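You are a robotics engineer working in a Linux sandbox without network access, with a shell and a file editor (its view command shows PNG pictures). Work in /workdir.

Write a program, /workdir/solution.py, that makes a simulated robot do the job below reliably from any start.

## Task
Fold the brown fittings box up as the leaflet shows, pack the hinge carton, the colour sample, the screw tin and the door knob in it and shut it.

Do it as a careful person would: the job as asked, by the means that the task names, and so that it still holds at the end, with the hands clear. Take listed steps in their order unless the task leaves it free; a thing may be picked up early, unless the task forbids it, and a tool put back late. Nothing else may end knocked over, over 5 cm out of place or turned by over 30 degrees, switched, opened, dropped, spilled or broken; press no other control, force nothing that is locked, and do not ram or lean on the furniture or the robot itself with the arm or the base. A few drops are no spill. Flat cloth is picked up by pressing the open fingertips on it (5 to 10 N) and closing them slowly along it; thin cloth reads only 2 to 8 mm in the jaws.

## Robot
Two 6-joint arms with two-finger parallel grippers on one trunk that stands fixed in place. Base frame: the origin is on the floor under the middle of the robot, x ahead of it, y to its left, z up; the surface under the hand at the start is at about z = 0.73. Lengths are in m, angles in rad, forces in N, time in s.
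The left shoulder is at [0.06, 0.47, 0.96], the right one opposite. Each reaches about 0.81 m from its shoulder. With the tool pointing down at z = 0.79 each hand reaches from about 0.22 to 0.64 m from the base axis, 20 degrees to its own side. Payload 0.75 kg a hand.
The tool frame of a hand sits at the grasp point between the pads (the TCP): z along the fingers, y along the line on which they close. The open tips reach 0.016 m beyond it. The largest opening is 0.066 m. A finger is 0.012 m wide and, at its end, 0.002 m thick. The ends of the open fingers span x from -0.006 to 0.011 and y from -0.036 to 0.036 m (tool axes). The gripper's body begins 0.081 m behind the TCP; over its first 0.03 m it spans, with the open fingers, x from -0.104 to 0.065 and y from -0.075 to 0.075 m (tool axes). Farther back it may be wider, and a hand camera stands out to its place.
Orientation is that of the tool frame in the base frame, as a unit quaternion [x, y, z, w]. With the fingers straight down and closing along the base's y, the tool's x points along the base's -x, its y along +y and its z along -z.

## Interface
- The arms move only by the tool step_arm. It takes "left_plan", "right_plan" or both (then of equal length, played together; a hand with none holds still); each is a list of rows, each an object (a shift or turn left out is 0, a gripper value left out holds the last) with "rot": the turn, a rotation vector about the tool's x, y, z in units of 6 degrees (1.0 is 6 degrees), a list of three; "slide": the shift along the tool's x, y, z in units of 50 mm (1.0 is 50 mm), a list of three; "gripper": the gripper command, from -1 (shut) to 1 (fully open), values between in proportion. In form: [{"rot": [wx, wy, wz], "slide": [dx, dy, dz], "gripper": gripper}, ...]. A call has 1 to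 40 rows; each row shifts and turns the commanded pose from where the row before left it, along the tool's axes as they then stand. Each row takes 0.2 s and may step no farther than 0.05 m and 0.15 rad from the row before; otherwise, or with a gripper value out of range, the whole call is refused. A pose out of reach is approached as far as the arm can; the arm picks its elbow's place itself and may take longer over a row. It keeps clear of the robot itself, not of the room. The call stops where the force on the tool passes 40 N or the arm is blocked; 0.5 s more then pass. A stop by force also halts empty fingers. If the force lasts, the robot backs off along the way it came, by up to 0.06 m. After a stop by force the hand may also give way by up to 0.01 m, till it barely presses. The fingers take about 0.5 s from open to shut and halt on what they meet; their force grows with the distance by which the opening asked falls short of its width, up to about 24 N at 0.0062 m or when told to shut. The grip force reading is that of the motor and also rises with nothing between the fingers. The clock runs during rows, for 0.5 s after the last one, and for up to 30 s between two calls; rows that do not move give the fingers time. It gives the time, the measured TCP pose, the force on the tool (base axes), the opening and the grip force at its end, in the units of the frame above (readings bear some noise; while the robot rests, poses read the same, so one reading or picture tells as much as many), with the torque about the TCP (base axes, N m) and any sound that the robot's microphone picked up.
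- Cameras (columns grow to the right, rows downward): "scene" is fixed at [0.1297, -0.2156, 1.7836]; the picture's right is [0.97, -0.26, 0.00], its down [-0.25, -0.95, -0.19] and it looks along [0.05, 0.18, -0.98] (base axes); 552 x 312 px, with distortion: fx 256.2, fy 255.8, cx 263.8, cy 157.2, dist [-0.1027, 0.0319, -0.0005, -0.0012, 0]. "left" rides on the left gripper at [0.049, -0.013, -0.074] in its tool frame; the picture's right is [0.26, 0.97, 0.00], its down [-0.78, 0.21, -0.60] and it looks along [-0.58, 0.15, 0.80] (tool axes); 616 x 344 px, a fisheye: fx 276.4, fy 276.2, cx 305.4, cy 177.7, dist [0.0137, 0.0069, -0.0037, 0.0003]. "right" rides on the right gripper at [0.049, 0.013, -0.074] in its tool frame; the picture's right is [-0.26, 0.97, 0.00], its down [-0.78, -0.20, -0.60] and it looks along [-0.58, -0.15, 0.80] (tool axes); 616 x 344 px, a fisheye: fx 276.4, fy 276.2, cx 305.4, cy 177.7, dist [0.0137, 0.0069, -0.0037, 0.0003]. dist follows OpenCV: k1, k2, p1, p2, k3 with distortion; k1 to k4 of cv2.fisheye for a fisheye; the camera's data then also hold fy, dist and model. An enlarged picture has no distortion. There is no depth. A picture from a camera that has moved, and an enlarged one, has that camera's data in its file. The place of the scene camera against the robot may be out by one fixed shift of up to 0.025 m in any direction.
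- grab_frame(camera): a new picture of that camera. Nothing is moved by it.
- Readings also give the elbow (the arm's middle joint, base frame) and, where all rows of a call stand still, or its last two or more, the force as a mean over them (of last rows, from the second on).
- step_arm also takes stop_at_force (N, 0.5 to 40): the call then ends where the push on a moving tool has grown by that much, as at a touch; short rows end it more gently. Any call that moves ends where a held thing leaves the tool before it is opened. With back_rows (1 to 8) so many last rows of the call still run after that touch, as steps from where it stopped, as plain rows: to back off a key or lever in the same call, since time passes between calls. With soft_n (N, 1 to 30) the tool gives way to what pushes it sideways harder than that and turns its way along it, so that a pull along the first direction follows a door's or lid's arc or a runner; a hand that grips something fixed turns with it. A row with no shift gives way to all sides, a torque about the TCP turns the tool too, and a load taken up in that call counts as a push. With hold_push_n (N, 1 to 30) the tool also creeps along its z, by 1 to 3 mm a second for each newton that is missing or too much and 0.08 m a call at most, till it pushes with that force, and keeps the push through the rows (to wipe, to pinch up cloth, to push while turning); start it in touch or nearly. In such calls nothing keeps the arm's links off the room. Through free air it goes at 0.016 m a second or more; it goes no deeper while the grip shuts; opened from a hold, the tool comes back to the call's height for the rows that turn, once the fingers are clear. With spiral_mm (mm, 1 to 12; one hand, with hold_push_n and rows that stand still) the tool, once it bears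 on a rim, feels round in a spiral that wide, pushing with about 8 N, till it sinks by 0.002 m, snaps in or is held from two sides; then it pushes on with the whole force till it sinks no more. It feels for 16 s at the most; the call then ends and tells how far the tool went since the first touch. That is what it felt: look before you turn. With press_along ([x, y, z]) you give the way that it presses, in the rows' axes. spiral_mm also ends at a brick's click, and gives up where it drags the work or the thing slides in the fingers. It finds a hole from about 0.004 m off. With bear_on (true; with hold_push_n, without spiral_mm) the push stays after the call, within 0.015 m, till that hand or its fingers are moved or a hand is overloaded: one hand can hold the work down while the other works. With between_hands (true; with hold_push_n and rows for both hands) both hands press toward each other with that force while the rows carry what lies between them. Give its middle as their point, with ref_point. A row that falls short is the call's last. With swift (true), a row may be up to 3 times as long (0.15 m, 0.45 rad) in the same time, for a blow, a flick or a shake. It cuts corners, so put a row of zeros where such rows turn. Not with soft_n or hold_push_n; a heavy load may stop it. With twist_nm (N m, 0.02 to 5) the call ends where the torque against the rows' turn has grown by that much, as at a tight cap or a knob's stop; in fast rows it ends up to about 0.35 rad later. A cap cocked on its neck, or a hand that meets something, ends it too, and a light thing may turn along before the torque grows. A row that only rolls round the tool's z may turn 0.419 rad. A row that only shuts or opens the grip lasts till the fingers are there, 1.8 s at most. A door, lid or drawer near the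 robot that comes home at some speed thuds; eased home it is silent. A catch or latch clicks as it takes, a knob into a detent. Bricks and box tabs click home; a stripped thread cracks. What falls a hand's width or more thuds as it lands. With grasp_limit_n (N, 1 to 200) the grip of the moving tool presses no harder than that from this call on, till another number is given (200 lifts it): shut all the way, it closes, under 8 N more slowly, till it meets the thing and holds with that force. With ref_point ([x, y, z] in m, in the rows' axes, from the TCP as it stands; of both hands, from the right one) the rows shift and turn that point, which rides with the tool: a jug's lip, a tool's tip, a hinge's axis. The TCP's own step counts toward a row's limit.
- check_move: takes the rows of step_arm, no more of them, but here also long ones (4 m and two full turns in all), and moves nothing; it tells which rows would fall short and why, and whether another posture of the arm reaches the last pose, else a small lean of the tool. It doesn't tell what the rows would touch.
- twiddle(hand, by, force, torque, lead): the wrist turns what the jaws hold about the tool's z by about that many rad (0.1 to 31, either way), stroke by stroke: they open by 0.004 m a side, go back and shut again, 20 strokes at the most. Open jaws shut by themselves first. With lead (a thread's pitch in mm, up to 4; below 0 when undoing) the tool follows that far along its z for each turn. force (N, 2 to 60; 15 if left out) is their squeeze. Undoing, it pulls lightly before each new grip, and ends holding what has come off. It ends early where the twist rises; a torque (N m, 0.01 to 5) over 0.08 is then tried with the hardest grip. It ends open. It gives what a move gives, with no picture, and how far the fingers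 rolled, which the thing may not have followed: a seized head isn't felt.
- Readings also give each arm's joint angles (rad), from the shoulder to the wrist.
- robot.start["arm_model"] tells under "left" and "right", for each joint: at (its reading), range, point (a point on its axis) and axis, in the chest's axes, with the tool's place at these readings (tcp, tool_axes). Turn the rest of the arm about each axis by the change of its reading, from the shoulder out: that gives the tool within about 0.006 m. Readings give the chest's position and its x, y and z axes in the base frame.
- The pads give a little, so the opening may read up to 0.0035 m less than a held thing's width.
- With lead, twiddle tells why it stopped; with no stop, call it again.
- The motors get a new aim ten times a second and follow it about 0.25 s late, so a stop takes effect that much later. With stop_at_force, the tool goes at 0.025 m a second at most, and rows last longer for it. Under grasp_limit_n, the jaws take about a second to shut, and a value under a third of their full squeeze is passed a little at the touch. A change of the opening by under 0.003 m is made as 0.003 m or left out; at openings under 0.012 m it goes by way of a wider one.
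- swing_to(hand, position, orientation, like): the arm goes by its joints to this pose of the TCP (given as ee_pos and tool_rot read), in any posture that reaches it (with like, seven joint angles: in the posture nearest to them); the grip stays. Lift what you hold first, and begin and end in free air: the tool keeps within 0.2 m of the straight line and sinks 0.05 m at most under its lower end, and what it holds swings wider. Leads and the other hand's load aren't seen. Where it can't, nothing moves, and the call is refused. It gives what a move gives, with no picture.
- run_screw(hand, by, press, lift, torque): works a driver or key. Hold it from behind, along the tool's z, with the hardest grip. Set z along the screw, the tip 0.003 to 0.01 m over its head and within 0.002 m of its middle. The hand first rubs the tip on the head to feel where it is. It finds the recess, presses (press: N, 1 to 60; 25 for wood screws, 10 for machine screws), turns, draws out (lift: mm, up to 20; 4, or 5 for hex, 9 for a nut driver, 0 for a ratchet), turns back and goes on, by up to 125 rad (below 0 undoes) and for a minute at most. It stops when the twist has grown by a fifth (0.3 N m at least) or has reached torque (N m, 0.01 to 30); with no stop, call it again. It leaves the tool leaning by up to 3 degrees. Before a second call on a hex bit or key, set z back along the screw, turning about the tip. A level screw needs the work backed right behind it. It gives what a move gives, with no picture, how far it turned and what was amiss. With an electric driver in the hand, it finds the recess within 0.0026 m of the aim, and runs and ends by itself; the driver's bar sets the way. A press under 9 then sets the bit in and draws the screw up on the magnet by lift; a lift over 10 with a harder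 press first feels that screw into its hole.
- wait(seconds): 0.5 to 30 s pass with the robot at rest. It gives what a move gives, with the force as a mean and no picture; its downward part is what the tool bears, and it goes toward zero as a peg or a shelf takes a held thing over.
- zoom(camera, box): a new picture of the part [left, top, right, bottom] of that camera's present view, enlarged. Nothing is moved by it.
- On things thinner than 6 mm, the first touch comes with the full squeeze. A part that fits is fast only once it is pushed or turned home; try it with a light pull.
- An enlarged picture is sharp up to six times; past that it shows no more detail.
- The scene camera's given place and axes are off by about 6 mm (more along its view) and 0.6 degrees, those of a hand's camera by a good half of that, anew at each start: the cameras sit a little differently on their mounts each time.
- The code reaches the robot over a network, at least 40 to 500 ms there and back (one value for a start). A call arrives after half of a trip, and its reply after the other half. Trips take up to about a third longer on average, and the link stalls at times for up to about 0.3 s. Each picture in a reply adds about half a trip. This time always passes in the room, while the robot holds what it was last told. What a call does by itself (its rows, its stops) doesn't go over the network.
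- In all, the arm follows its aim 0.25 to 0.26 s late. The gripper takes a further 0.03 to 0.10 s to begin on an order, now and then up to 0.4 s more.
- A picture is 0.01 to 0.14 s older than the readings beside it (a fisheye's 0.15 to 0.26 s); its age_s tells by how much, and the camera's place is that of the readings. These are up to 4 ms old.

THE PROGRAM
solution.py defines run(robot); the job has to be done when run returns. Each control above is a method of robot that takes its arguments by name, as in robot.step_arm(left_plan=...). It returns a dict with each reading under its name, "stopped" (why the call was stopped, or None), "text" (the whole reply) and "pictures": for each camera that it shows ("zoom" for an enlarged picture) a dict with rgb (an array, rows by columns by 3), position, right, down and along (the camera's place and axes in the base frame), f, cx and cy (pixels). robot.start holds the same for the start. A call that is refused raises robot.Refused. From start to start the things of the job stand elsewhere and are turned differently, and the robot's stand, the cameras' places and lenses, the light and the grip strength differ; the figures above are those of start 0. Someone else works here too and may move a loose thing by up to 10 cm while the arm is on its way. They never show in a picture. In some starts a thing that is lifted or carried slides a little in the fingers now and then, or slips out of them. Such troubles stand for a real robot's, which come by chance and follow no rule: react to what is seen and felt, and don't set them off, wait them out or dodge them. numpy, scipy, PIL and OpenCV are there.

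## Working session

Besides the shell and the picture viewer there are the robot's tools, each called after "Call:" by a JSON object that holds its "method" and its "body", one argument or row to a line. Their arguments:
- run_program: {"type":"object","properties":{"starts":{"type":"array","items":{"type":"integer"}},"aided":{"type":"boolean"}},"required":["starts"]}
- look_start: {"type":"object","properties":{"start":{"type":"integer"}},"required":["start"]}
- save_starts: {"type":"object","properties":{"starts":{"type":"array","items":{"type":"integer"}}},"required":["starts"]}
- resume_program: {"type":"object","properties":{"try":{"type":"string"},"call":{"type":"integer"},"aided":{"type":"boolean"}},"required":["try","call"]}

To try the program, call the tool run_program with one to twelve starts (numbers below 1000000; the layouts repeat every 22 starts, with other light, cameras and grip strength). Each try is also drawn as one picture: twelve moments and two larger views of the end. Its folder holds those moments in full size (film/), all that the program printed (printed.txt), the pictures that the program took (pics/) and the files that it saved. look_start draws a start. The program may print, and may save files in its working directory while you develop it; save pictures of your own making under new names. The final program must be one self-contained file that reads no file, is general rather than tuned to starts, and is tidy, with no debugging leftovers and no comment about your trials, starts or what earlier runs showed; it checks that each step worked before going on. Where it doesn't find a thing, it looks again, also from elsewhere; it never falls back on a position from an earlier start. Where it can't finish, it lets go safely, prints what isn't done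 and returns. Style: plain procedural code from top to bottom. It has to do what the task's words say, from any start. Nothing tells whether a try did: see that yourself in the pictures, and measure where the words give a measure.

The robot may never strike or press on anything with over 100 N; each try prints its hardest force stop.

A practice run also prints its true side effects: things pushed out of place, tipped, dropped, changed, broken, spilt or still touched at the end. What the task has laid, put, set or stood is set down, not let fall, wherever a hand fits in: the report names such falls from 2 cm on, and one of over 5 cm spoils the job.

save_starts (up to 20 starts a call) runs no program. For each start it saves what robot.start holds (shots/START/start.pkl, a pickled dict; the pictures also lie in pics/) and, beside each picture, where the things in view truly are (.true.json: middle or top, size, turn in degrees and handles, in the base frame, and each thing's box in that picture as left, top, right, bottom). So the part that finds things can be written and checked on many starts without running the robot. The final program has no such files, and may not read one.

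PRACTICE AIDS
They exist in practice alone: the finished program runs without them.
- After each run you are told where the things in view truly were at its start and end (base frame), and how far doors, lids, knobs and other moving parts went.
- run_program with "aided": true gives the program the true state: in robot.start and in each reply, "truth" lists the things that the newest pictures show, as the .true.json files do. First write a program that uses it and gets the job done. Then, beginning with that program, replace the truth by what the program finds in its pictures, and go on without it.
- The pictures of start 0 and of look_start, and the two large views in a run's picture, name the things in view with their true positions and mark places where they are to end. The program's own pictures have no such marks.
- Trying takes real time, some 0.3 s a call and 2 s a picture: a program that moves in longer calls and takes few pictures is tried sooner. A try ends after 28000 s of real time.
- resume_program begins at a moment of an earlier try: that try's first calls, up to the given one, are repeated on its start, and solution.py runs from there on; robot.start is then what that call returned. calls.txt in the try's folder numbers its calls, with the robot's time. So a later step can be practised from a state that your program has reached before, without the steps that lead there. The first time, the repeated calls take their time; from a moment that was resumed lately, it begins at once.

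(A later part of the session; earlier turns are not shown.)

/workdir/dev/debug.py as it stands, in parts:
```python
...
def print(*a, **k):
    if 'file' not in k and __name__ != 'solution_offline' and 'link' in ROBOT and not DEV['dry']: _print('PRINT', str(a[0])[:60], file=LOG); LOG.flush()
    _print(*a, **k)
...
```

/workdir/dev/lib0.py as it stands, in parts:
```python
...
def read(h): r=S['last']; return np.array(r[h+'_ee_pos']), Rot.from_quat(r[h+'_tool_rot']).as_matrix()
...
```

Call:
{"method": "run_program", "body": {
  "starts": [205,195,184,185,34,41,60,194],
  "aided": true
}}

```text
start 205: the program ran to its end; ended at 373 s after 276 calls; force stops 0; side effects: none; picture: runs/104_start205/film.png
truly, at the start (base frame, m): brown fittings box middle [0.41, -0.045, 0.731], turned 163.0 degrees; hinge carton middle [0.6, -0.426, 0.741], turned 69.0 degrees; brown fittings box inside top [0.409, -0.047, 0.733], turned 163.0 degrees; colour sample middle [0.343, -0.493, 0.739], turned 145.0 degrees; screw tin middle [0.315, 0.197, 0.74], turned 130.0 degrees; door knob middle [0.363, 0.266, 0.741], turned 94.0 degrees; brown fittings box wall top middle [0.451, 0.09, 0.731], turned to -0.0 degrees (shut 90.0, open 0.0); brown fittings box inner wall middle [0.459, 0.117, 0.731], turned to -0.0 degrees (shut 90.0, open 0.0); brown fittings box right front ear middle [0.331, 0.096, 0.731], turned to -0.0 degrees (shut 90.0, open 0.0); brown fittings box front wall middle [0.443, 0.062, 0.731], turned to -0.0 degrees (shut 90.0, open 0.0); brown fittings box lid middle [0.346, -0.255, 0.731], turned to 0.0 degrees (shut 90.0, open 0.0); brown fittings box right side middle [0.298, -0.011, 0.731], turned to 0.0 degrees (shut 90.0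, open 0.0); brown fittings box left front ear middle [0.555, 0.028, 0.731], turned to -0.0 degrees (shut 90.0, open 0.0); brown fittings box back wall middle [0.377, -0.153, 0.731], turned to -0.0 degrees (shut 90.0, open 0.0); brown fittings box right lid wing middle [0.243, -0.227, 0.731], turned to 0.0 degrees (shut 90.0, open 0.0); brown fittings box lid flap middle [0.316, -0.353, 0.731], turned to 0.0 degrees (shut 90.0, open 0.0)
truly, at the end (base frame, m): brown fittings box middle [0.393, 0.045, 0.732], turned -178.0 degrees; hinge carton middle [0.6, -0.426, 0.741], turned 69.0 degrees; brown fittings box inside top [0.393, 0.043, 0.733], turned -178.0 degrees; colour sample middle [0.343, -0.493, 0.739], turned 145.0 degrees; screw tin middle [0.567, 0.246, 0.74], turned 110.0 degrees; door knob middle [0.55, 0.321, 0.741], turned 74.0 degrees; brown fittings box lid middle [0.399, -0.174, 0.731], turned to -0.0 degrees (shut 90.0, open 0.0); brown fittings box inner wall middle [0.388, 0.214, 0.732], turned to -0.0 degrees (shut 90.0, open 0.0); brown fittings box lid flap middle [0.402, -0.277, 0.732], turned to 0.0 degrees (shut 90.0, open 0.0); brown fittings box right lid wing middle [0.292, -0.181, 0.732], turned to 0.1 degrees (shut 90.0, open 0.0); brown fittings box wall top middle [0.389, 0.186, 0.732], turned to -0.0 degrees (shut 90.0, open 0.0); brown fittings box front wall middle [0.389, 0.157, 0.732], turned to 0.0 degrees (shut 90.0, open 0.0); brown fittings box right back ear middle [0.292, -0.067, 0.757], turned to -24.8 degrees (shut 90.0, open 0.0); brown fittings box right front ear middle [0.286, 0.152, 0.757], turned to -24.8 degrees (shut 90.0, open 0.0); brown fittings box left lid wing middle [0.506, -0.175, 0.732], turned to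 0.1 degrees (shut 90.0, open 0.0); brown fittings box back wall middle [0.396, -0.068, 0.732], turned to 0.0 degrees (shut 90.0, open 0.0)
truly, parts that move: brown fittings box wall top turns from 90 (shut) to 0 (open) degrees: -0 at the start, -0 to -0 on the way, -0 at the end; brown fittings box inner wall turns from 90 (shut) to 0 (open) degrees: -0 at the start, -0 to -0 on the way, -0 at the end; brown fittings box right front ear turns from 90 (shut) to 0 (open) degrees: -0 at the start, -46.7 to -0 on the way, -24.8 at the end; brown fittings box front wall turns from 90 (shut) to 0 (open) degrees: -0 at the start, -0 to -0 on the way, 0 at the end; brown fittings box lid turns from 90 (shut) to 0 (open) degrees: 0 at the start, 0 to 0 on the way, -0 at the end; brown fittings box right side turns from 90 (shut) to 0 (open) degrees: 0 at the start, 0 to 151.4 on the way, 89.7 at the end; brown fittings box left front ear turns from 90 (shut) to 0 (open) degrees: -0 at the start, -71.8 to -0 on the way, -39.7 at the end; brown fittings box back wall turns from 90 (shut) to 0 (open) degrees: -0 at the start, -0 to -0 on the way, 0 at the end

start 195: the program ran to its end; ended at 403 s after 348 calls; force stops 0; side effects: none; picture: runs/104_start195/film.png
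truly, at the start (base frame, m): brown fittings box middle [0.435, 0.098, 0.731], turned -175.0 degrees; hinge carton middle [0.612, -0.325, 0.741], turned 136.0 degrees; brown fittings box inside top [0.436, 0.097, 0.733], turned -175.0 degrees; colour sample middle [0.377, -0.427, 0.739], turned -26.0 degrees; screw tin middle [0.292, 0.348, 0.74], turned -79.0 degrees; door knob middle [0.602, 0.325, 0.741], turned 171.0 degrees; brown fittings box front wall middle [0.425, 0.21, 0.731], turned to -0.0 degrees (shut 90.0, open 0.0); brown fittings box right front ear middle [0.308, 0.199, 0.731], turned to -0.0 degrees (shut 90.0, open 0.0); brown fittings box wall top middle [0.422, 0.239, 0.731], turned to -0.0 degrees (shut 90.0, open 0.0); brown fittings box inner wall middle [0.419, 0.267, 0.731], turned to -0.0 degrees (shut 90.0, open 0.0); brown fittings box right side middle [0.319, 0.087, 0.731], turned to 0.0 degrees (shut 90.0, open 0.0); brown fittings box right lid wing middle [0.35, -0.133, 0.731], turned to 0.0 degrees (shut 90.0, open 0.0); brown fittings box right back ear middle [0.329, -0.024, 0.731], turned to 0.0 degrees (shut 90.0, open 0.0); brown fittings box left front ear middle [0.541, 0.221, 0.731], turned to -0.0 degrees (shut 90.0, open 0.0); brown fittings box lid middle [0.456, -0.12, 0.731], turned to 0.0 degrees (shut 90.0, open 0.0); brown fittings box left side middle [0.552, 0.109, 0.731], turned to 0.0 degrees (shut 90.0, open 0.0)
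truly, at the end (base frame, m): brown fittings box middle [0.387, 0.042, 0.732], turned -177.0 degrees; hinge carton middle [0.612, -0.325, 0.741], turned 136.0 degrees; brown fittings box inside top [0.387, 0.04, 0.733], turned -177.0 degrees; colour sample middle [0.377, -0.427, 0.739], turned -26.0 degrees; screw tin middle [0.537, 0.349, 0.74], turned -118.0 degrees; door knob middle [0.602, 0.325, 0.741], turned 171.0 degrees; brown fittings box lid middle [0.397, -0.177, 0.731], turned to -0.0 degrees (shut 90.0, open 0.0); brown fittings box inner wall middle [0.378, 0.211, 0.732], turned to -0.0 degrees (shut 90.0, open 0.0); brown fittings box right lid wing middle [0.291, -0.186, 0.732], turned to 0.1 degrees (shut 90.0, open 0.0); brown fittings box lid flap middle [0.402, -0.28, 0.732], turned to 0.0 degrees (shut 90.0, open 0.0); brown fittings box wall top middle [0.38, 0.183, 0.732], turned to -0.0 degrees (shut 90.0, open 0.0); brown fittings box right back ear middle [0.29, -0.073, 0.757], turned to -21.7 degrees (shut 90.0, open 0.0); brown fittings box right front ear middle [0.279, 0.147, 0.757], turned to -21.7 degrees (shut 90.0, open 0.0); brown fittings box front wall middle [0.381, 0.154, 0.732], turned to 0.0 degrees (shut 90.0, open 0.0); brown fittings box back wall middle [0.392, -0.071, 0.731], turned to -0.0 degrees (shut 90.0, open 0.0); brown fittings box left lid wing middle [0.504, -0.176, 0.732], turned to 0.1 degrees (shut 90.0, open 0.0)
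truly, parts that move: brown fittings box front wall turns from 90 (shut) to 0 (open) degrees: -0 at the start, -0 to -0 on the way, 0 at the end; brown fittings box right front ear turns from 90 (shut) to 0 (open) degrees: -0 at the start, -42.6 to -0 on the way, -21.7 at the end; brown fittings box wall top turns from 90 (shut) to 0 (open) degrees: -0 at the start, -0 to -0 on the way, -0 at the end; brown fittings box inner wall turns from 90 (shut) to 0 (open) degrees: -0 at the start, -0 to -0 on the way, -0 at the end; brown fittings box right side turns from 90 (shut) to 0 (open) degrees: 0 at the start, 0 to 150.1 on the way, 89.4 at the end; brown fittings box right lid wing turns from 90 (shut) to 0 (open) degrees: 0 at the start, 0 to 0.1 on the way, 0.1 at the end; brown fittings box right back ear turns from 90 (shut) to 0 (open) degrees: 0 at the start, -42.6 to 0 on the way, -21.7 at the end; brown fittings box left front ear turns from 90 (shut) to 0 (open) degrees: -0 at the start, -30.2 to -0 on the way, -12.5 at the end

start 184: the program ran to its end; ended at 358 s after 276 calls; force stops 0; side effects: none; picture: runs/104_start184/film.png
truly, at the start (base frame, m): brown fittings box middle [0.505, 0.004, 0.731], turned -177.0 degrees; hinge carton middle [0.43, -0.497, 0.741], turned 8.0 degrees; brown fittings box inside top [0.505, 0.003, 0.733], turned -177.0 degrees; colour sample middle [0.528, -0.404, 0.739], turned 163.0 degrees; screw tin middle [0.381, 0.349, 0.74], turned -87.0 degrees; door knob middle [0.278, 0.182, 0.741], turned -82.0 degrees; brown fittings box right lid wing middle [0.408, -0.223, 0.731], turned to 0.0 degrees (shut 90.0, open 0.0); brown fittings box right front ear middle [0.383, 0.111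, 0.731], turned to -0.0 degrees (shut 90.0, open 0.0); brown fittings box right back ear middle [0.393, -0.113, 0.731], turned to 0.0 degrees (shut 90.0, open 0.0); brown fittings box right side middle [0.388, -0.001, 0.731], turned to 0.0 degrees (shut 90.0, open 0.0); brown fittings box lid middle [0.515, -0.215, 0.731], turned to 0.0 degrees (shut 90.0, open 0.0); brown fittings box front wall middle [0.5, 0.117, 0.731], turned to -0.0 degrees (shut 90.0, open 0.0); brown fittings box wall top middle [0.499, 0.145, 0.731], turned to -0.0 degrees (shut 90.0, open 0.0); brown fittings box inner wall middle [0.497, 0.174, 0.731], turned to -0.0 degrees (shut 90.0, open 0.0); brown fittings box lid flap middle [0.52, -0.317, 0.731], turned to 0.0 degrees (shut 90.0, open 0.0); brown fittings box back wall middle [0.51, -0.108, 0.731], turned to -0.0 degrees (shut 90.0, open 0.0)
truly, at the end (base frame, m): brown fittings box middle [0.398, 0.037, 0.732], turned -178.0 degrees; hinge carton middle [0.43, -0.497, 0.741], turned 8.0 degrees; brown fittings box inside top [0.398, 0.035, 0.733], turned -178.0 degrees; colour sample middle [0.528, -0.404, 0.739], turned 163.0 degrees; screw tin middle [0.592, 0.335, 0.74], turned 143.0 degrees; door knob middle [0.559, 0.254, 0.741], turned -82.0 degrees; brown fittings box lid middle [0.406, -0.182, 0.731], turned to 0.0 degrees (shut 90.0, open 0.0); brown fittings box inner wall middle [0.392, 0.207, 0.732], turned to -0.0 degrees (shut 90.0, open 0.0); brown fittings box lid flap middle [0.41, -0.284, 0.732], turned to 0.0 degrees (shut 90.0, open 0.0); brown fittings box right lid wing middle [0.3, -0.189, 0.732], turned to 0.0 degrees (shut 90.0, open 0.0); brown fittings box wall top middle [0.393, 0.178, 0.732],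 turned to -0.0 degrees (shut 90.0, open 0.0); brown fittings box right front ear middle [0.29, 0.143, 0.757], turned to -24.1 degrees (shut 90.0, open 0.0); brown fittings box left lid wing middle [0.513, -0.181, 0.732], turned to 0.0 degrees (shut 90.0, open 0.0); brown fittings box front wall middle [0.394, 0.149, 0.732], turned to 0.0 degrees (shut 90.0, open 0.0); brown fittings box right back ear middle [0.299, -0.076, 0.757], turned to -24.0 degrees (shut 90.0, open 0.0); brown fittings box back wall middle [0.402, -0.075, 0.731], turned to -0.0 degrees (shut 90.0, open 0.0)
truly, parts that move: brown fittings box right lid wing turns from 90 (shut) to 0 (open) degrees: 0 at the start, 0 to 0.1 on the way, 0 at the end; brown fittings box right front ear turns from 90 (shut) to 0 (open) degrees: -0 at the start, -46.4 to -0 on the way, -24.1 at the end; brown fittings box right back ear turns from 90 (shut) to 0 (open) degrees: 0 at the start, -46.4 to 0 on the way, -24 at the end; brown fittings box right side turns from 90 (shut) to 0 (open) degrees: 0 at the start, 0 to 151.2 on the way, 89.6 at the end; brown fittings box lid turns from 90 (shut) to 0 (open) degrees: 0 at the start, 0 to 0 on the way, 0 at the end; brown fittings box front wall turns from 90 (shut) to 0 (open) degrees: -0 at the start, -0 to -0 on the way, 0 at the end; brown fittings box wall top turns from 90 (shut) to 0 (open) degrees: -0 at the start, -0 to -0 on the way, -0 at the end; brown fittings box inner wall turns from 90 (shut) to 0 (open) degrees: -0 at the start, -0 to -0 on the way, -0 at the end

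start 185: the program ran to its end; ended at 250 s after 200 calls; force stops 0; side effects: none; picture: runs/104_start185/film.png
truly, at the start (base frame, m): brown fittings box middle [0.454, 0.073, 0.731], turned -175.0 degrees; hinge carton middle [0.514, -0.366, 0.741], turned 147.0 degrees; brown fittings box inside top [0.455, 0.072, 0.733], turned -175.0 degrees; colour sample middle [0.332, -0.374, 0.739], turned 44.0 degrees; screw tin middle [0.626, 0.203, 0.74], turned -38.0 degrees; door knob middle [0.569, 0.41, 0.741], turned 113.0 degrees; brown fittings box right front ear middle [0.328, 0.175, 0.731], turned to -0.0 degrees (shut 90.0, open 0.0); brown fittings box front wall middle [0.444, 0.185, 0.731], turned to -0.0 degrees (shut 90.0, open 0.0); brown fittings box wall top middle [0.442, 0.214, 0.731], turned to -0.0 degrees (shut 90.0, open 0.0); brown fittings box inner wall middle [0.439, 0.242, 0.731], turned to -0.0 degrees (shut 90.0, open 0.0); brown fittings box right side middle [0.338, 0.063, 0.731], turned to 0.0 degrees (shut 90.0, open 0.0); brown fittings box right lid wing middle [0.368, -0.158, 0.731], turned to 0.0 degrees (shut 90.0, open 0.0); brown fittings box left front ear middle [0.561, 0.196, 0.731], turned to -0.0 degrees (shut 90.0, open 0.0); brown fittings box right back ear middle [0.348, -0.048, 0.731], turned to 0.0 degrees (shut 90.0, open 0.0); brown fittings box left side middle [0.571, 0.084, 0.731], turned to 0.0 degrees (shut 90.0, open 0.0); brown fittings box lid middle [0.474, -0.145, 0.731], turned to 0.0 degrees (shut 90.0, open 0.0)
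truly, at the end (base frame, m): brown fittings box middle [0.386, 0.036, 0.732], turned -175.0 degrees; hinge carton middle [0.514, -0.366, 0.741], turned 147.0 degrees; brown fittings box inside top [0.386, 0.034, 0.733], turned -175.0 degrees; colour sample middle [0.332, -0.374, 0.739], turned 44.0 degrees; screw tin middle [0.626, 0.203, 0.74], turned -38.0 degrees; door knob middle [0.569, 0.41, 0.741], turned 113.0 degrees; brown fittings box lid middle [0.406, -0.182, 0.731], turned to 0.0 degrees (shut 90.0, open 0.0); brown fittings box inner wall middle [0.371, 0.205, 0.732], turned to -0.0 degrees (shut 90.0, open 0.0); brown fittings box right lid wing middle [0.3, -0.195, 0.732], turned to 0.1 degrees (shut 90.0, open 0.0); brown fittings box lid flap middle [0.415, -0.284, 0.732], turned to 0.0 degrees (shut 90.0, open 0.0); brown fittings box wall top middle [0.373, 0.177, 0.732], turned to -0.0 degrees (shut 90.0, open 0.0); brown fittings box front wall middle [0.376, 0.148, 0.732], turned to 0.0 degrees (shut 90.0, open 0.0); brown fittings box right back ear middle [0.29, -0.08, 0.758], turned to -33.4 degrees (shut 90.0, open 0.0); brown fittings box right front ear middle [0.27, 0.134, 0.758], turned to -33.4 degrees (shut 90.0, open 0.0); brown fittings box back wall middle [0.396, -0.076, 0.731], turned to -0.0 degrees (shut 90.0, open 0.0); brown fittings box left front ear middle [0.475, 0.156, 0.757], turned to -13.1 degrees (shut 90.0, open 0.0)
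truly, parts that move: brown fittings box right front ear turns from 90 (shut) to 0 (open) degrees: -0 at the start, -60.7 to -0 on the way, -33.4 at the end; brown fittings box front wall turns from 90 (shut) to 0 (open) degrees: -0 at the start, -0 to -0 on the way, 0 at the end; brown fittings box wall top turns from 90 (shut) to 0 (open) degrees: -0 at the start, -0 to -0 on the way, -0 at the end; brown fittings box inner wall turns from 90 (shut) to 0 (open) degrees: -0 at the start, -0 to -0 on the way, -0 at the end; brown fittings box right side turns from 90 (shut) to 0 (open) degrees: 0 at the start, 0 to 155.2 on the way, 92 at the end; brown fittings box right lid wing turns from 90 (shut) to 0 (open) degrees: 0 at the start, 0 to 0.1 on the way, 0.1 at the end; brown fittings box left front ear turns from 90 (shut) to 0 (open) degrees: -0 at the start, -28.7 to 0.1 on the way, -13.1 at the end; brown fittings box right back ear turns from 90 (shut) to 0 (open) degrees: 0 at the start, -60.7 to 0 on the way, -33.4 at the end

start 34: the program ran to its end; ended at 298 s after 271 calls; force stops 0; side effects: none; picture: runs/104_start34/film.png
truly, at the start (base frame, m): brown fittings box middle [0.429, -0.101, 0.731], turned 149.0 degrees; hinge carton middle [0.587, -0.526, 0.741], turned -83.0 degrees; brown fittings box inside top [0.428, -0.102, 0.733], turned 149.0 degrees; colour sample middle [0.411, -0.476, 0.739], turned -148.0 degrees; screw tin middle [0.41, 0.239, 0.74], turned -109.0 degrees; door knob middle [0.564, 0.251, 0.741], turned 51.0 degrees; brown fittings box left back ear middle [0.47, -0.257, 0.731], turned to 0.0 degrees (shut 90.0, open 0.0); brown fittings box left lid wing middle [0.404, -0.346,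 0.731], turned to 0.0 degrees (shut 90.0, open 0.0); brown fittings box back wall middle [0.37, -0.196, 0.731], turned to -0.0 degrees (shut 90.0, open 0.0); brown fittings box lid middle [0.314, -0.288, 0.731], turned to 0.0 degrees (shut 90.0, open 0.0); brown fittings box left side middle [0.529, -0.162, 0.731], turned to 0.0 degrees (shut 90.0, open 0.0); brown fittings box right side middle [0.329, -0.039, 0.731], turned to 0.0 degrees (shut 90.0, open 0.0); brown fittings box right front ear middle [0.388, 0.056, 0.731], turned to -0.0 degrees (shut 90.0, open 0.0); brown fittings box lid flap middle [0.261, -0.375, 0.731], turned to 0.0 degrees (shut 90.0, open 0.0); brown fittings box right lid wing middle [0.222, -0.235, 0.731], turned to 0.0 degrees (shut 90.0, open 0.0); brown fittings box right back ear middle [0.271, -0.135, 0.731], turned to 0.0 degrees (shut 90.0, open 0.0)
truly, at the end (base frame, m): brown fittings box middle [0.409, 0.045, 0.732], turned 179.0 degrees; hinge carton middle [0.587, -0.526, 0.741], turned -83.0 degrees; brown fittings box inside top [0.409, 0.043, 0.733], turned 179.0 degrees; colour sample middle [0.411, -0.476, 0.739], turned -148.0 degrees; screw tin middle [0.586, 0.323, 0.74], turned 141.0 degrees; door knob middle [0.564, 0.251, 0.741], turned 51.0 degrees; brown fittings box lid middle [0.403, -0.174, 0.731], turned to -0.0 degrees (shut 90.0, open 0.0); brown fittings box inner wall middle [0.413, 0.214, 0.732], turned to -0.0 degrees (shut 90.0, open 0.0); brown fittings box lid flap middle [0.401, -0.277, 0.732], turned to 0.0 degrees (shut 90.0, open 0.0); brown fittings box right lid wing middle [0.296, -0.175, 0.732], turned to 0.1 degrees (shut 90.0, open 0.0); brown fittings box wall top middle [0.412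, 0.186, 0.732], turned to -0.0 degrees (shut 90.0, open 0.0); brown fittings box front wall middle [0.411, 0.157, 0.732], turned to 0.0 degrees (shut 90.0, open 0.0); brown fittings box left lid wing middle [0.51, -0.18, 0.732], turned to 0.1 degrees (shut 90.0, open 0.0); brown fittings box right front ear middle [0.308, 0.158, 0.757], turned to -22.0 degrees (shut 90.0, open 0.0); brown fittings box right back ear middle [0.303, -0.062, 0.757], turned to -22.0 degrees (shut 90.0, open 0.0); brown fittings box back wall middle [0.406, -0.067, 0.732], turned to -0.0 degrees (shut 90.0, open 0.0)
truly, parts that move: brown fittings box left back ear turns from 90 (shut) to 0 (open) degrees: 0 at the start, -46.4 to 0 on the way, -24.5 at the end; brown fittings box left lid wing turns from 90 (shut) to 0 (open) degrees: 0 at the start, 0 to 0.1 on the way, 0.1 at the end; brown fittings box back wall turns from 90 (shut) to 0 (open) degrees: -0 at the start, -0 to -0 on the way, -0 at the end; brown fittings box lid turns from 90 (shut) to 0 (open) degrees: 0 at the start, 0 to 0 on the way, -0 at the end; brown fittings box left side turns from 90 (shut) to 0 (open) degrees: 0 at the start, 0 to 151.1 on the way, 90 at the end; brown fittings box right side turns from 90 (shut) to 0 (open) degrees: 0 at the start, 0 to 150.3 on the way, 89 at the end; brown fittings box right front ear turns from 90 (shut) to 0 (open) degrees: -0 at the start, -42.6 to -0 on the way, -22 at the end; brown fittings box lid flap turns from 90 (shut) to 0 (open) degrees: 0 at the start, 0 to 0 on the way, 0 at the end

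start 41: the program ran to its end; ended at 533 s after 340 calls; force stops 0; side effects: none; picture: runs/104_start41/film.png
truly, at the start (base frame, m): brown fittings box middle [0.435, 0.098, 0.731], turned -175.0 degrees; hinge carton middle [0.612, -0.325, 0.741], turned 136.0 degrees; brown fittings box inside top [0.436, 0.097, 0.733], turned -175.0 degrees; colour sample middle [0.377, -0.427, 0.739], turned -26.0 degrees; screw tin middle [0.292, 0.348, 0.74], turned -79.0 degrees; door knob middle [0.602, 0.325, 0.741], turned 171.0 degrees; brown fittings box right lid wing middle [0.35, -0.133, 0.731], turned to 0.0 degrees (shut 90.0, open 0.0); brown fittings box right back ear middle [0.329, -0.024, 0.731], turned to 0.0 degrees (shut 90.0, open 0.0); brown fittings box lid middle [0.456, -0.12, 0.731], turned to 0.0 degrees (shut 90.0, open 0.0); brown fittings box back wall middle [0.446, -0.014, 0.731], turned to -0.0 degrees (shut 90.0, open 0.0); brown fittings box lid flap middle [0.466, -0.222, 0.731], turned to 0.0 degrees (shut 90.0, open 0.0); brown fittings box right side middle [0.319, 0.087, 0.731], turned to 0.0 degrees (shut 90.0, open 0.0); brown fittings box right front ear middle [0.308, 0.199, 0.731], turned to -0.0 degrees (shut 90.0, open 0.0); brown fittings box wall top middle [0.422, 0.239, 0.731], turned to -0.0 degrees (shut 90.0, open 0.0); brown fittings box front wall middle [0.425, 0.21, 0.731], turned to -0.0 degrees (shut 90.0, open 0.0); brown fittings box inner wall middle [0.419, 0.267, 0.731], turned to -0.0 degrees (shut 90.0, open 0.0)
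truly, at the end (base frame, m): brown fittings box middle [0.387, 0.043, 0.732], turned -177.0 degrees; hinge carton middle [0.612, -0.325, 0.741], turned 136.0 degrees; brown fittings box inside top [0.387, 0.041, 0.733], turned -177.0 degrees; colour sample middle [0.377, -0.427, 0.739], turned -26.0 degrees; screw tin middle [0.54, 0.35, 0.74], turned -117.0 degrees; door knob middle [0.602, 0.325, 0.741], turned 171.0 degrees; brown fittings box lid middle [0.399, -0.176, 0.731], turned to -0.0 degrees (shut 90.0, open 0.0); brown fittings box inner wall middle [0.378, 0.212, 0.732], turned to -0.0 degrees (shut 90.0, open 0.0); brown fittings box right lid wing middle [0.293, -0.185, 0.732], turned to 0.1 degrees (shut 90.0, open 0.0); brown fittings box lid flap middle [0.405, -0.278, 0.732], turned to 0.0 degrees (shut 90.0, open 0.0); brown fittings box wall top middle [0.38, 0.184, 0.732], turned to -0.0 degrees (shut 90.0, open 0.0); brown fittings box right back ear middle [0.291, -0.072, 0.757], turned to -21.7 degrees (shut 90.0, open 0.0); brown fittings box right front ear middle [0.279, 0.148, 0.757], turned to -21.7 degrees (shut 90.0, open 0.0); brown fittings box front wall middle [0.381, 0.155, 0.732], turned to 0.0 degrees (shut 90.0, open 0.0); brown fittings box back wall middle [0.393, -0.069, 0.731], turned to -0.0 degrees (shut 90.0, open 0.0); brown fittings box left lid wing middle [0.506, -0.174, 0.732], turned to 0.1 degrees (shut 90.0, open 0.0)
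truly, parts that move: brown fittings box right lid wing turns from 90 (shut) to 0 (open) degrees: 0 at the start, 0 to 0.1 on the way, 0.1 at the end; brown fittings box right back ear turns from 90 (shut) to 0 (open) degrees: 0 at the start, -41.8 to 0 on the way, -21.7 at the end; brown fittings box lid turns from 90 (shut) to 0 (open) degrees: 0 at the start, 0 to 0 on the way, -0 at the end; brown fittings box back wall turns from 90 (shut) to 0 (open) degrees: -0 at the start, -0 to -0 on the way, -0 at the end; brown fittings box lid flap turns from 90 (shut) to 0 (open) degrees: 0 at the start, 0 to 0 on the way, 0 at the end; brown fittings box right side turns from 90 (shut) to 0 (open) degrees: 0 at the start, 0 to 150.1 on the way, 89.2 at the end; brown fittings box right front ear turns from 90 (shut) to 0 (open) degrees: -0 at the start, -41.8 to -0 on the way, -21.7 at the end; brown fittings box wall top turns from 90 (shut) to 0 (open) degrees: -0 at the start, -0 to -0 on the way, -0 at the end

start 60: the program ran to its end; ended at 452 s after 410 calls; force stops 0; side effects: none; picture: runs/104_start60/film.png
truly, at the start (base frame, m): brown fittings box middle [0.444, 0.048, 0.731], turned 179.0 degrees; hinge carton middle [0.316, -0.281, 0.741], turned -166.0 degrees; brown fittings box inside top [0.444, 0.046, 0.733], turned 179.0 degrees; colour sample middle [0.359, -0.386, 0.739], turned 152.0 degrees; screw tin middle [0.326, 0.383, 0.74], turned -176.0 degrees; door knob middle [0.423, 0.372, 0.741], turned -70.0 degrees; brown fittings box inner wall middle [0.445, 0.217, 0.731], turned to -0.0 degrees (shut 90.0, open 0.0); brown fittings box wall top middle [0.445, 0.189, 0.731], turned to -0.0 degrees (shut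 90.0, open 0.0); brown fittings box front wall middle [0.445, 0.16, 0.731], turned to -0.0 degrees (shut 90.0, open 0.0); brown fittings box right front ear middle [0.328, 0.161, 0.731], turned to -0.0 degrees (shut 90.0, open 0.0); brown fittings box right back ear middle [0.326, -0.063, 0.731], turned to 0.0 degrees (shut 90.0, open 0.0); brown fittings box right lid wing middle [0.335, -0.174, 0.731], turned to 0.0 degrees (shut 90.0, open 0.0); brown fittings box back wall middle [0.443, -0.065, 0.731], turned to -0.0 degrees (shut 90.0, open 0.0); brown fittings box left front ear middle [0.562, 0.159, 0.731], turned to -0.0 degrees (shut 90.0, open 0.0); brown fittings box right side middle [0.327, 0.049, 0.731], turned to 0.0 degrees (shut 90.0, open 0.0); brown fittings box lid middle [0.442, -0.172, 0.731], turned to 0.0 degrees (shut 90.0, open 0.0)
truly, at the end (base frame, m): brown fittings box middle [0.387, 0.042, 0.732], turned -178.0 degrees; hinge carton middle [0.473, -0.38, 0.741], turned 179.0 degrees; brown fittings box inside top [0.387, 0.04, 0.733], turned -178.0 degrees; colour sample middle [0.359, -0.386, 0.739], turned 152.0 degrees; screw tin middle [0.54, 0.382, 0.74], turned 144.0 degrees; door knob middle [0.545, 0.304, 0.741], turned -109.0 degrees; brown fittings box lid middle [0.396, -0.177, 0.731], turned to -0.0 degrees (shut 90.0, open 0.0); brown fittings box inner wall middle [0.38, 0.211, 0.732], turned to -0.0 degrees (shut 90.0, open 0.0); brown fittings box right lid wing middle [0.29, -0.185, 0.732], turned to 0.1 degrees (shut 90.0, open 0.0); brown fittings box lid flap middle [0.401, -0.28, 0.732], turned to 0.0 degrees (shut 90.0, open 0.0); brown fittings box wall top middle [0.381, 0.183, 0.732], turned to -0.0 degrees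 (shut 90.0, open 0.0); brown fittings box right back ear middle [0.29, -0.073, 0.757], turned to -19.2 degrees (shut 90.0, open 0.0); brown fittings box front wall middle [0.382, 0.154, 0.732], turned to 0.0 degrees (shut 90.0, open 0.0); brown fittings box right front ear middle [0.28, 0.148, 0.757], turned to -19.3 degrees (shut 90.0, open 0.0); brown fittings box back wall middle [0.392, -0.071, 0.732], turned to 0.0 degrees (shut 90.0, open 0.0); brown fittings box left lid wing middle [0.503, -0.176, 0.732], turned to 0.1 degrees (shut 90.0, open 0.0)
truly, parts that move: brown fittings box inner wall turns from 90 (shut) to 0 (open) degrees: -0 at the start, -0 to -0 on the way, -0 at the end; brown fittings box wall top turns from 90 (shut) to 0 (open) degrees: -0 at the start, -0 to -0 on the way, -0 at the end; brown fittings box front wall turns from 90 (shut) to 0 (open) degrees: -0 at the start, -0 to 0.1 on the way, 0 at the end; brown fittings box right front ear turns from 90 (shut) to 0 (open) degrees: -0 at the start, -41.6 to -0 on the way, -19.3 at the end; brown fittings box right back ear turns from 90 (shut) to 0 (open) degrees: 0 at the start, -41.6 to 0 on the way, -19.2 at the end; brown fittings box right lid wing turns from 90 (shut) to 0 (open) degrees: 0 at the start, 0 to 0.1 on the way, 0.1 at the end; brown fittings box back wall turns from 90 (shut) to 0 (open) degrees: -0 at the start, -0 to -0 on the way, 0 at the end; brown fittings box left front ear turns from 90 (shut) to 0 (open) degrees: -0 at the start, -49.3 to -0 on the way, -26.5 at the end

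start 194: the program ran to its end; ended at 292 s after 267 calls; force stops 0; side effects: none; picture: runs/104_start194/film.png
truly, at the start (base frame, m): brown fittings box middle [0.389, -0.012, 0.731], turned -178.0 degrees; hinge carton middle [0.282, -0.553, 0.741], turned 124.0 degrees; brown fittings box inside top [0.389, -0.014, 0.733], turned -178.0 degrees; colour sample middle [0.344, -0.447, 0.739], turned 98.0 degrees; screw tin middle [0.621, 0.158, 0.74], turned -161.0 degrees; door knob middle [0.352, 0.238, 0.741], turned -169.0 degrees; brown fittings box front wall middle [0.386, 0.1, 0.731], turned to -0.0 degrees (shut 90.0, open 0.0); brown fittings box wall top middle [0.385, 0.129, 0.731], turned to -0.0 degrees (shut 90.0, open 0.0); brown fittings box right front ear middle [0.269, 0.097, 0.731], turned to -0.0 degrees (shut 90.0, open 0.0); brown fittings box right side middle [0.272, -0.016, 0.731], turned to 0.0 degrees (shut 90.0, open 0.0); brown fittings box inner wall middle [0.384, 0.157, 0.731], turned to -0.0 degrees (shut 90.0, open 0.0); brown fittings box left front ear middle [0.503, 0.104, 0.731], turned to -0.0 degrees (shut 90.0, open 0.0); brown fittings box left side middle [0.506, -0.008, 0.731], turned to 0.0 degrees (shut 90.0, open 0.0); brown fittings box back wall middle [0.393, -0.124, 0.731], turned to -0.0 degrees (shut 90.0, open 0.0); brown fittings box right back ear middle [0.276, -0.127, 0.731], turned to 0.0 degrees (shut 90.0, open 0.0); brown fittings box lid flap middle [0.399, -0.334, 0.731], turned to 0.0 degrees (shut 90.0, open 0.0)
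truly, at the end (base frame, m): brown fittings box middle [0.392, 0.04, 0.732], turned -177.0 degrees; hinge carton middle [0.282, -0.553, 0.741], turned 124.0 degrees; brown fittings box inside top [0.393, 0.038, 0.733], turned -177.0 degrees; colour sample middle [0.344, -0.447, 0.739], turned 98.0 degrees; screw tin middle [0.621, 0.158, 0.74], turned -161.0 degrees; door knob middle [0.547, 0.288, 0.741], turned 171.0 degrees; brown fittings box lid middle [0.404, -0.179, 0.731], turned to -0.0 degrees (shut 90.0, open 0.0); brown fittings box inner wall middle [0.383, 0.209, 0.732], turned to -0.0 degrees (shut 90.0, open 0.0); brown fittings box lid flap middle [0.41, -0.281, 0.732], turned to 0.0 degrees (shut 90.0, open 0.0); brown fittings box right lid wing middle [0.298, -0.188, 0.732], turned to 0.1 degrees (shut 90.0, open 0.0); brown fittings box wall top middle [0.385, 0.181, 0.732], turned to -0.0 degrees (shut 90.0, open 0.0); brown fittings box right front ear middle [0.283, 0.144, 0.757], turned to -23.5 degrees (shut 90.0, open 0.0); brown fittings box left lid wing middle [0.511, -0.177, 0.732], turned to 0.1 degrees (shut 90.0, open 0.0); brown fittings box front wall middle [0.386, 0.152, 0.732], turned to 0.0 degrees (shut 90.0, open 0.0); brown fittings box right back ear middle [0.295, -0.075, 0.757], turned to -23.5 degrees (shut 90.0, open 0.0); brown fittings box back wall middle [0.398, -0.072, 0.731], turned to -0.0 degrees (shut 90.0, open 0.0)
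truly, parts that move: brown fittings box front wall turns from 90 (shut) to 0 (open) degrees: -0 at the start, -0 to -0 on the way, 0 at the end; brown fittings box wall top turns from 90 (shut) to 0 (open) degrees: -0 at the start, -0 to -0 on the way, -0 at the end; brown fittings box right front ear turns from 90 (shut) to 0 (open) degrees: -0 at the start, -44.6 to -0 on the way, -23.5 at the end; brown fittings box right side turns from 90 (shut) to 0 (open) degrees: 0 at the start, 0 to 150.8 on the way, 89.7 at the end; brown fittings box inner wall turns from 90 (shut) to 0 (open) degrees: -0 at the start, -0 to -0 on the way, -0 at the end; brown fittings box left front ear turns from 90 (shut) to 0 (open) degrees: -0 at the start, -45.3 to -0 on the way, -23.9 at the end; brown fittings box left side turns from 90 (shut) to 0 (open) degrees: 0 at the start, 0 to 150.9 on the way, 90 at the end; brown fittings box back wall turns from 90 (shut) to 0 (open) degrees: -0 at the start, -0 to -0 on the way, -0 at the end
```

```bash
cd /workdir && cp /tmp/clean_100.py solution.py; cat > /tmp/e4.py <<'P'
import re,glob,sys
for d in sorted(glob.glob('/workdir/runs/%s*'%sys.argv[1])):
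    L=open(d+'/log.txt').read().split('\n'); out=[]; on=False
    for l in L:
        if l.startswith('>> fold_side'): on=True; out.append('|'+l.split()[1][10:]+':'); first=True
        elif l.startswith('>> fold_ear'): break
        elif on and l.startswith('>>'): out.append('['+l.split()[1][:4]+']'); first=True
        elif on and l.startswith('#'):
            n=re.search(r' [nf]s=(-?\d+)\((\S+)\)',l)
            if n: out.append('%s(%.0f)@%s'%(n[1],float(n[2]),l.split()[4]))
        elif '!!' in l and 'click' not in l: out.append(l.strip()[:150])
    print(d[14:],'L%d'%(int(d.split('start')[1])%22),' '.join(out),L[-2])
P
python3 /tmp/e4.py 104
```

```text
104_start184 L8 |-1: 17(17)@400 91(90)@400 91(90)@400 |1: 19(20)@398 END t357 calls 276 cpu 13
104_start185 L9 |-1: 19(17)@394 93(92)@395 93(92)@395 |1: 14(14)@391 END t249 calls 200 cpu 12
104_start194 L18 |-1: 0(0)@395 8(7)@395 30(30)@395 91(90)@396 90(90)@396 |1: 20(20)@395 END t292 calls 267 cpu 13
104_start195 L19 |-1: 0(0)@398 0(0)@397 0(0)@397 1(0)@398 [drag] 17(18)@416 90(90)@417 [drag] |1: 18(18)@389 END t403 calls 348 cpu 14
104_start205 L7 |-1: 14(13)@403 89(90)@404 90(90)@404 [drag] |1: 17(18)@396 END t372 calls 276 cpu 14
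104_start34 L12 |-1: 2(0)@407 20(20)@407 89(89)@408 89(89)@407 |1: 18(19)@409 END t298 calls 271 cpu 14
104_start41 L19 |-1: 0(0)@397 0(0)@396 2(1)@397 3(1)@397 [drag] 19(19)@415 89(89)@416 [drag] |1: 19(19)@390 END t531 calls 340 cpu 14
104_start60 L16 |-1: 0(1)@398 2(1)@398 2(1)@398 5(1)@399 [drag] 22(22)@419 88(88)@420 [drag] |1: 18(17)@391 END t452 calls 410 cpu 16
```

```bash
cd /workdir && cat src/[0-9]*.py > solution.py && python3 -c "
import ast
s=open('solution.py').read(); ast.parse(s)
print(len(s.splitlines()), max(len(l) for l in s.splitlines()))
" && cp solution.py /tmp/clean_105.py && diff /tmp/clean_100.py solution.py
```

```text
2026 120
359c359,362
<             reply = call("step_arm", **plans_for(rows, done, min(count, done + 40)), **options)
---
>             plans = plans_for(rows, done, min(count, done + 40))
>             if "fall short" in call("check_move", **plans)["text"]:
>                 raise RuntimeError("an arm cannot get to where it has to go")
>             reply = call("step_arm", **plans, **options)
371c374
<         elif short := re.findall(r"(left|right) hand out of reach.*?row (\d+)", reply["text"]):
---
>         elif short := re.search(r"out of reach.*?row (\d+)", reply["text"]):
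373,375c376
<             plans_for(rows, done, done + int(short[0][1]))  # a row that falls short is the last to be played
<             for hand, _ in short:
<                 restart_from_here(hand, aim(hand).width)
---
>             plans_for(rows, done, done + int(short.group(1)))  # a row that falls short is the last to be played
1456a1458,1461
> PUSHED_AT = {1: 55, -1: 25}  # the v at which each side is pushed up
> HELD_AT = {1: (-52, 0), -1: (55, -30)}  # the u and v at which the base is held meanwhile
> 
> 
1474,1475c1479,1480
<     point = np.array([s * (91.5 + 51 * cos(angle) + CARD / 2 * sin(angle) - ahead), 55, 51 * sin(angle)])
<     return at(point, R, outer_corner(R, s), OPEN, unit(-55 * s * U - point) * push - UP * down)
---
>     point = np.array([s * (91.5 + 51 * cos(angle) + CARD / 2 * sin(angle) - ahead), PUSHED_AT[s], 51 * sin(angle)])
>     return at(point, R, outer_corner(R, s), OPEN, unit((*HELD_AT[s], 0) - point) * push - UP * down)
1514c1519
<     way = [within_reach(hand, at((s * (91.5 - inward), 55, z), R, part, 50))
---
>     way = [within_reach(hand, at((s * (91.5 - inward), PUSHED_AT[s], z), R, part, 50))
1526c1531
<     move({hand: [at((s * (91.5 - inward), 55, z), R, part) for inward, z in way_back]}, pace=12)
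---
>     move({hand: [at((s * (91.5 - inward), PUSHED_AT[s], z), R, part) for inward, z in way_back]}, pace=12)
1531c1536
<     stay = (55, 0, 40, 12) if s < 0 else (-52, 0, 40, 0)
---
>     stay = *HELD_AT[s], 40, 12 if s < 0 else 0
1543c1548
<     """Raises a side. If it stays flat the box is moved a little: the table's edge or the stand may be in the way."""
---
>     """Raises a side. If the near one stays flat, the box is slid farther from the table's edge and the stand."""
1548,1551c1553,1557
<     inspect({f"{SIDES[s]} side": (0, 96)})
<     if angle_of(f"{SIDES[s]} side") < 45 and not out_of_place():
<         goal = work_place()
<         drag_blank({**goal, "centre": goal["centre"] + (15 if BOX["centre"][0] < 395 else -5) * U})
---
>     if s < 0:
>         inspect({"near side": (0, 96)})
>         if angle_of("near side") < 45 and not out_of_place():
>             drag_blank({**BOX, "centre": BOX["centre"] + 16 * U})
>             raise_side(s)
```

```bash
cd /workdir && cmp solution.py /tmp/clean_105.py && echo same && wc -l solution.py && python3 -c "import ast;ast.parse(open('solution.py').read())"
```

```text
same
2026 solution.py
```

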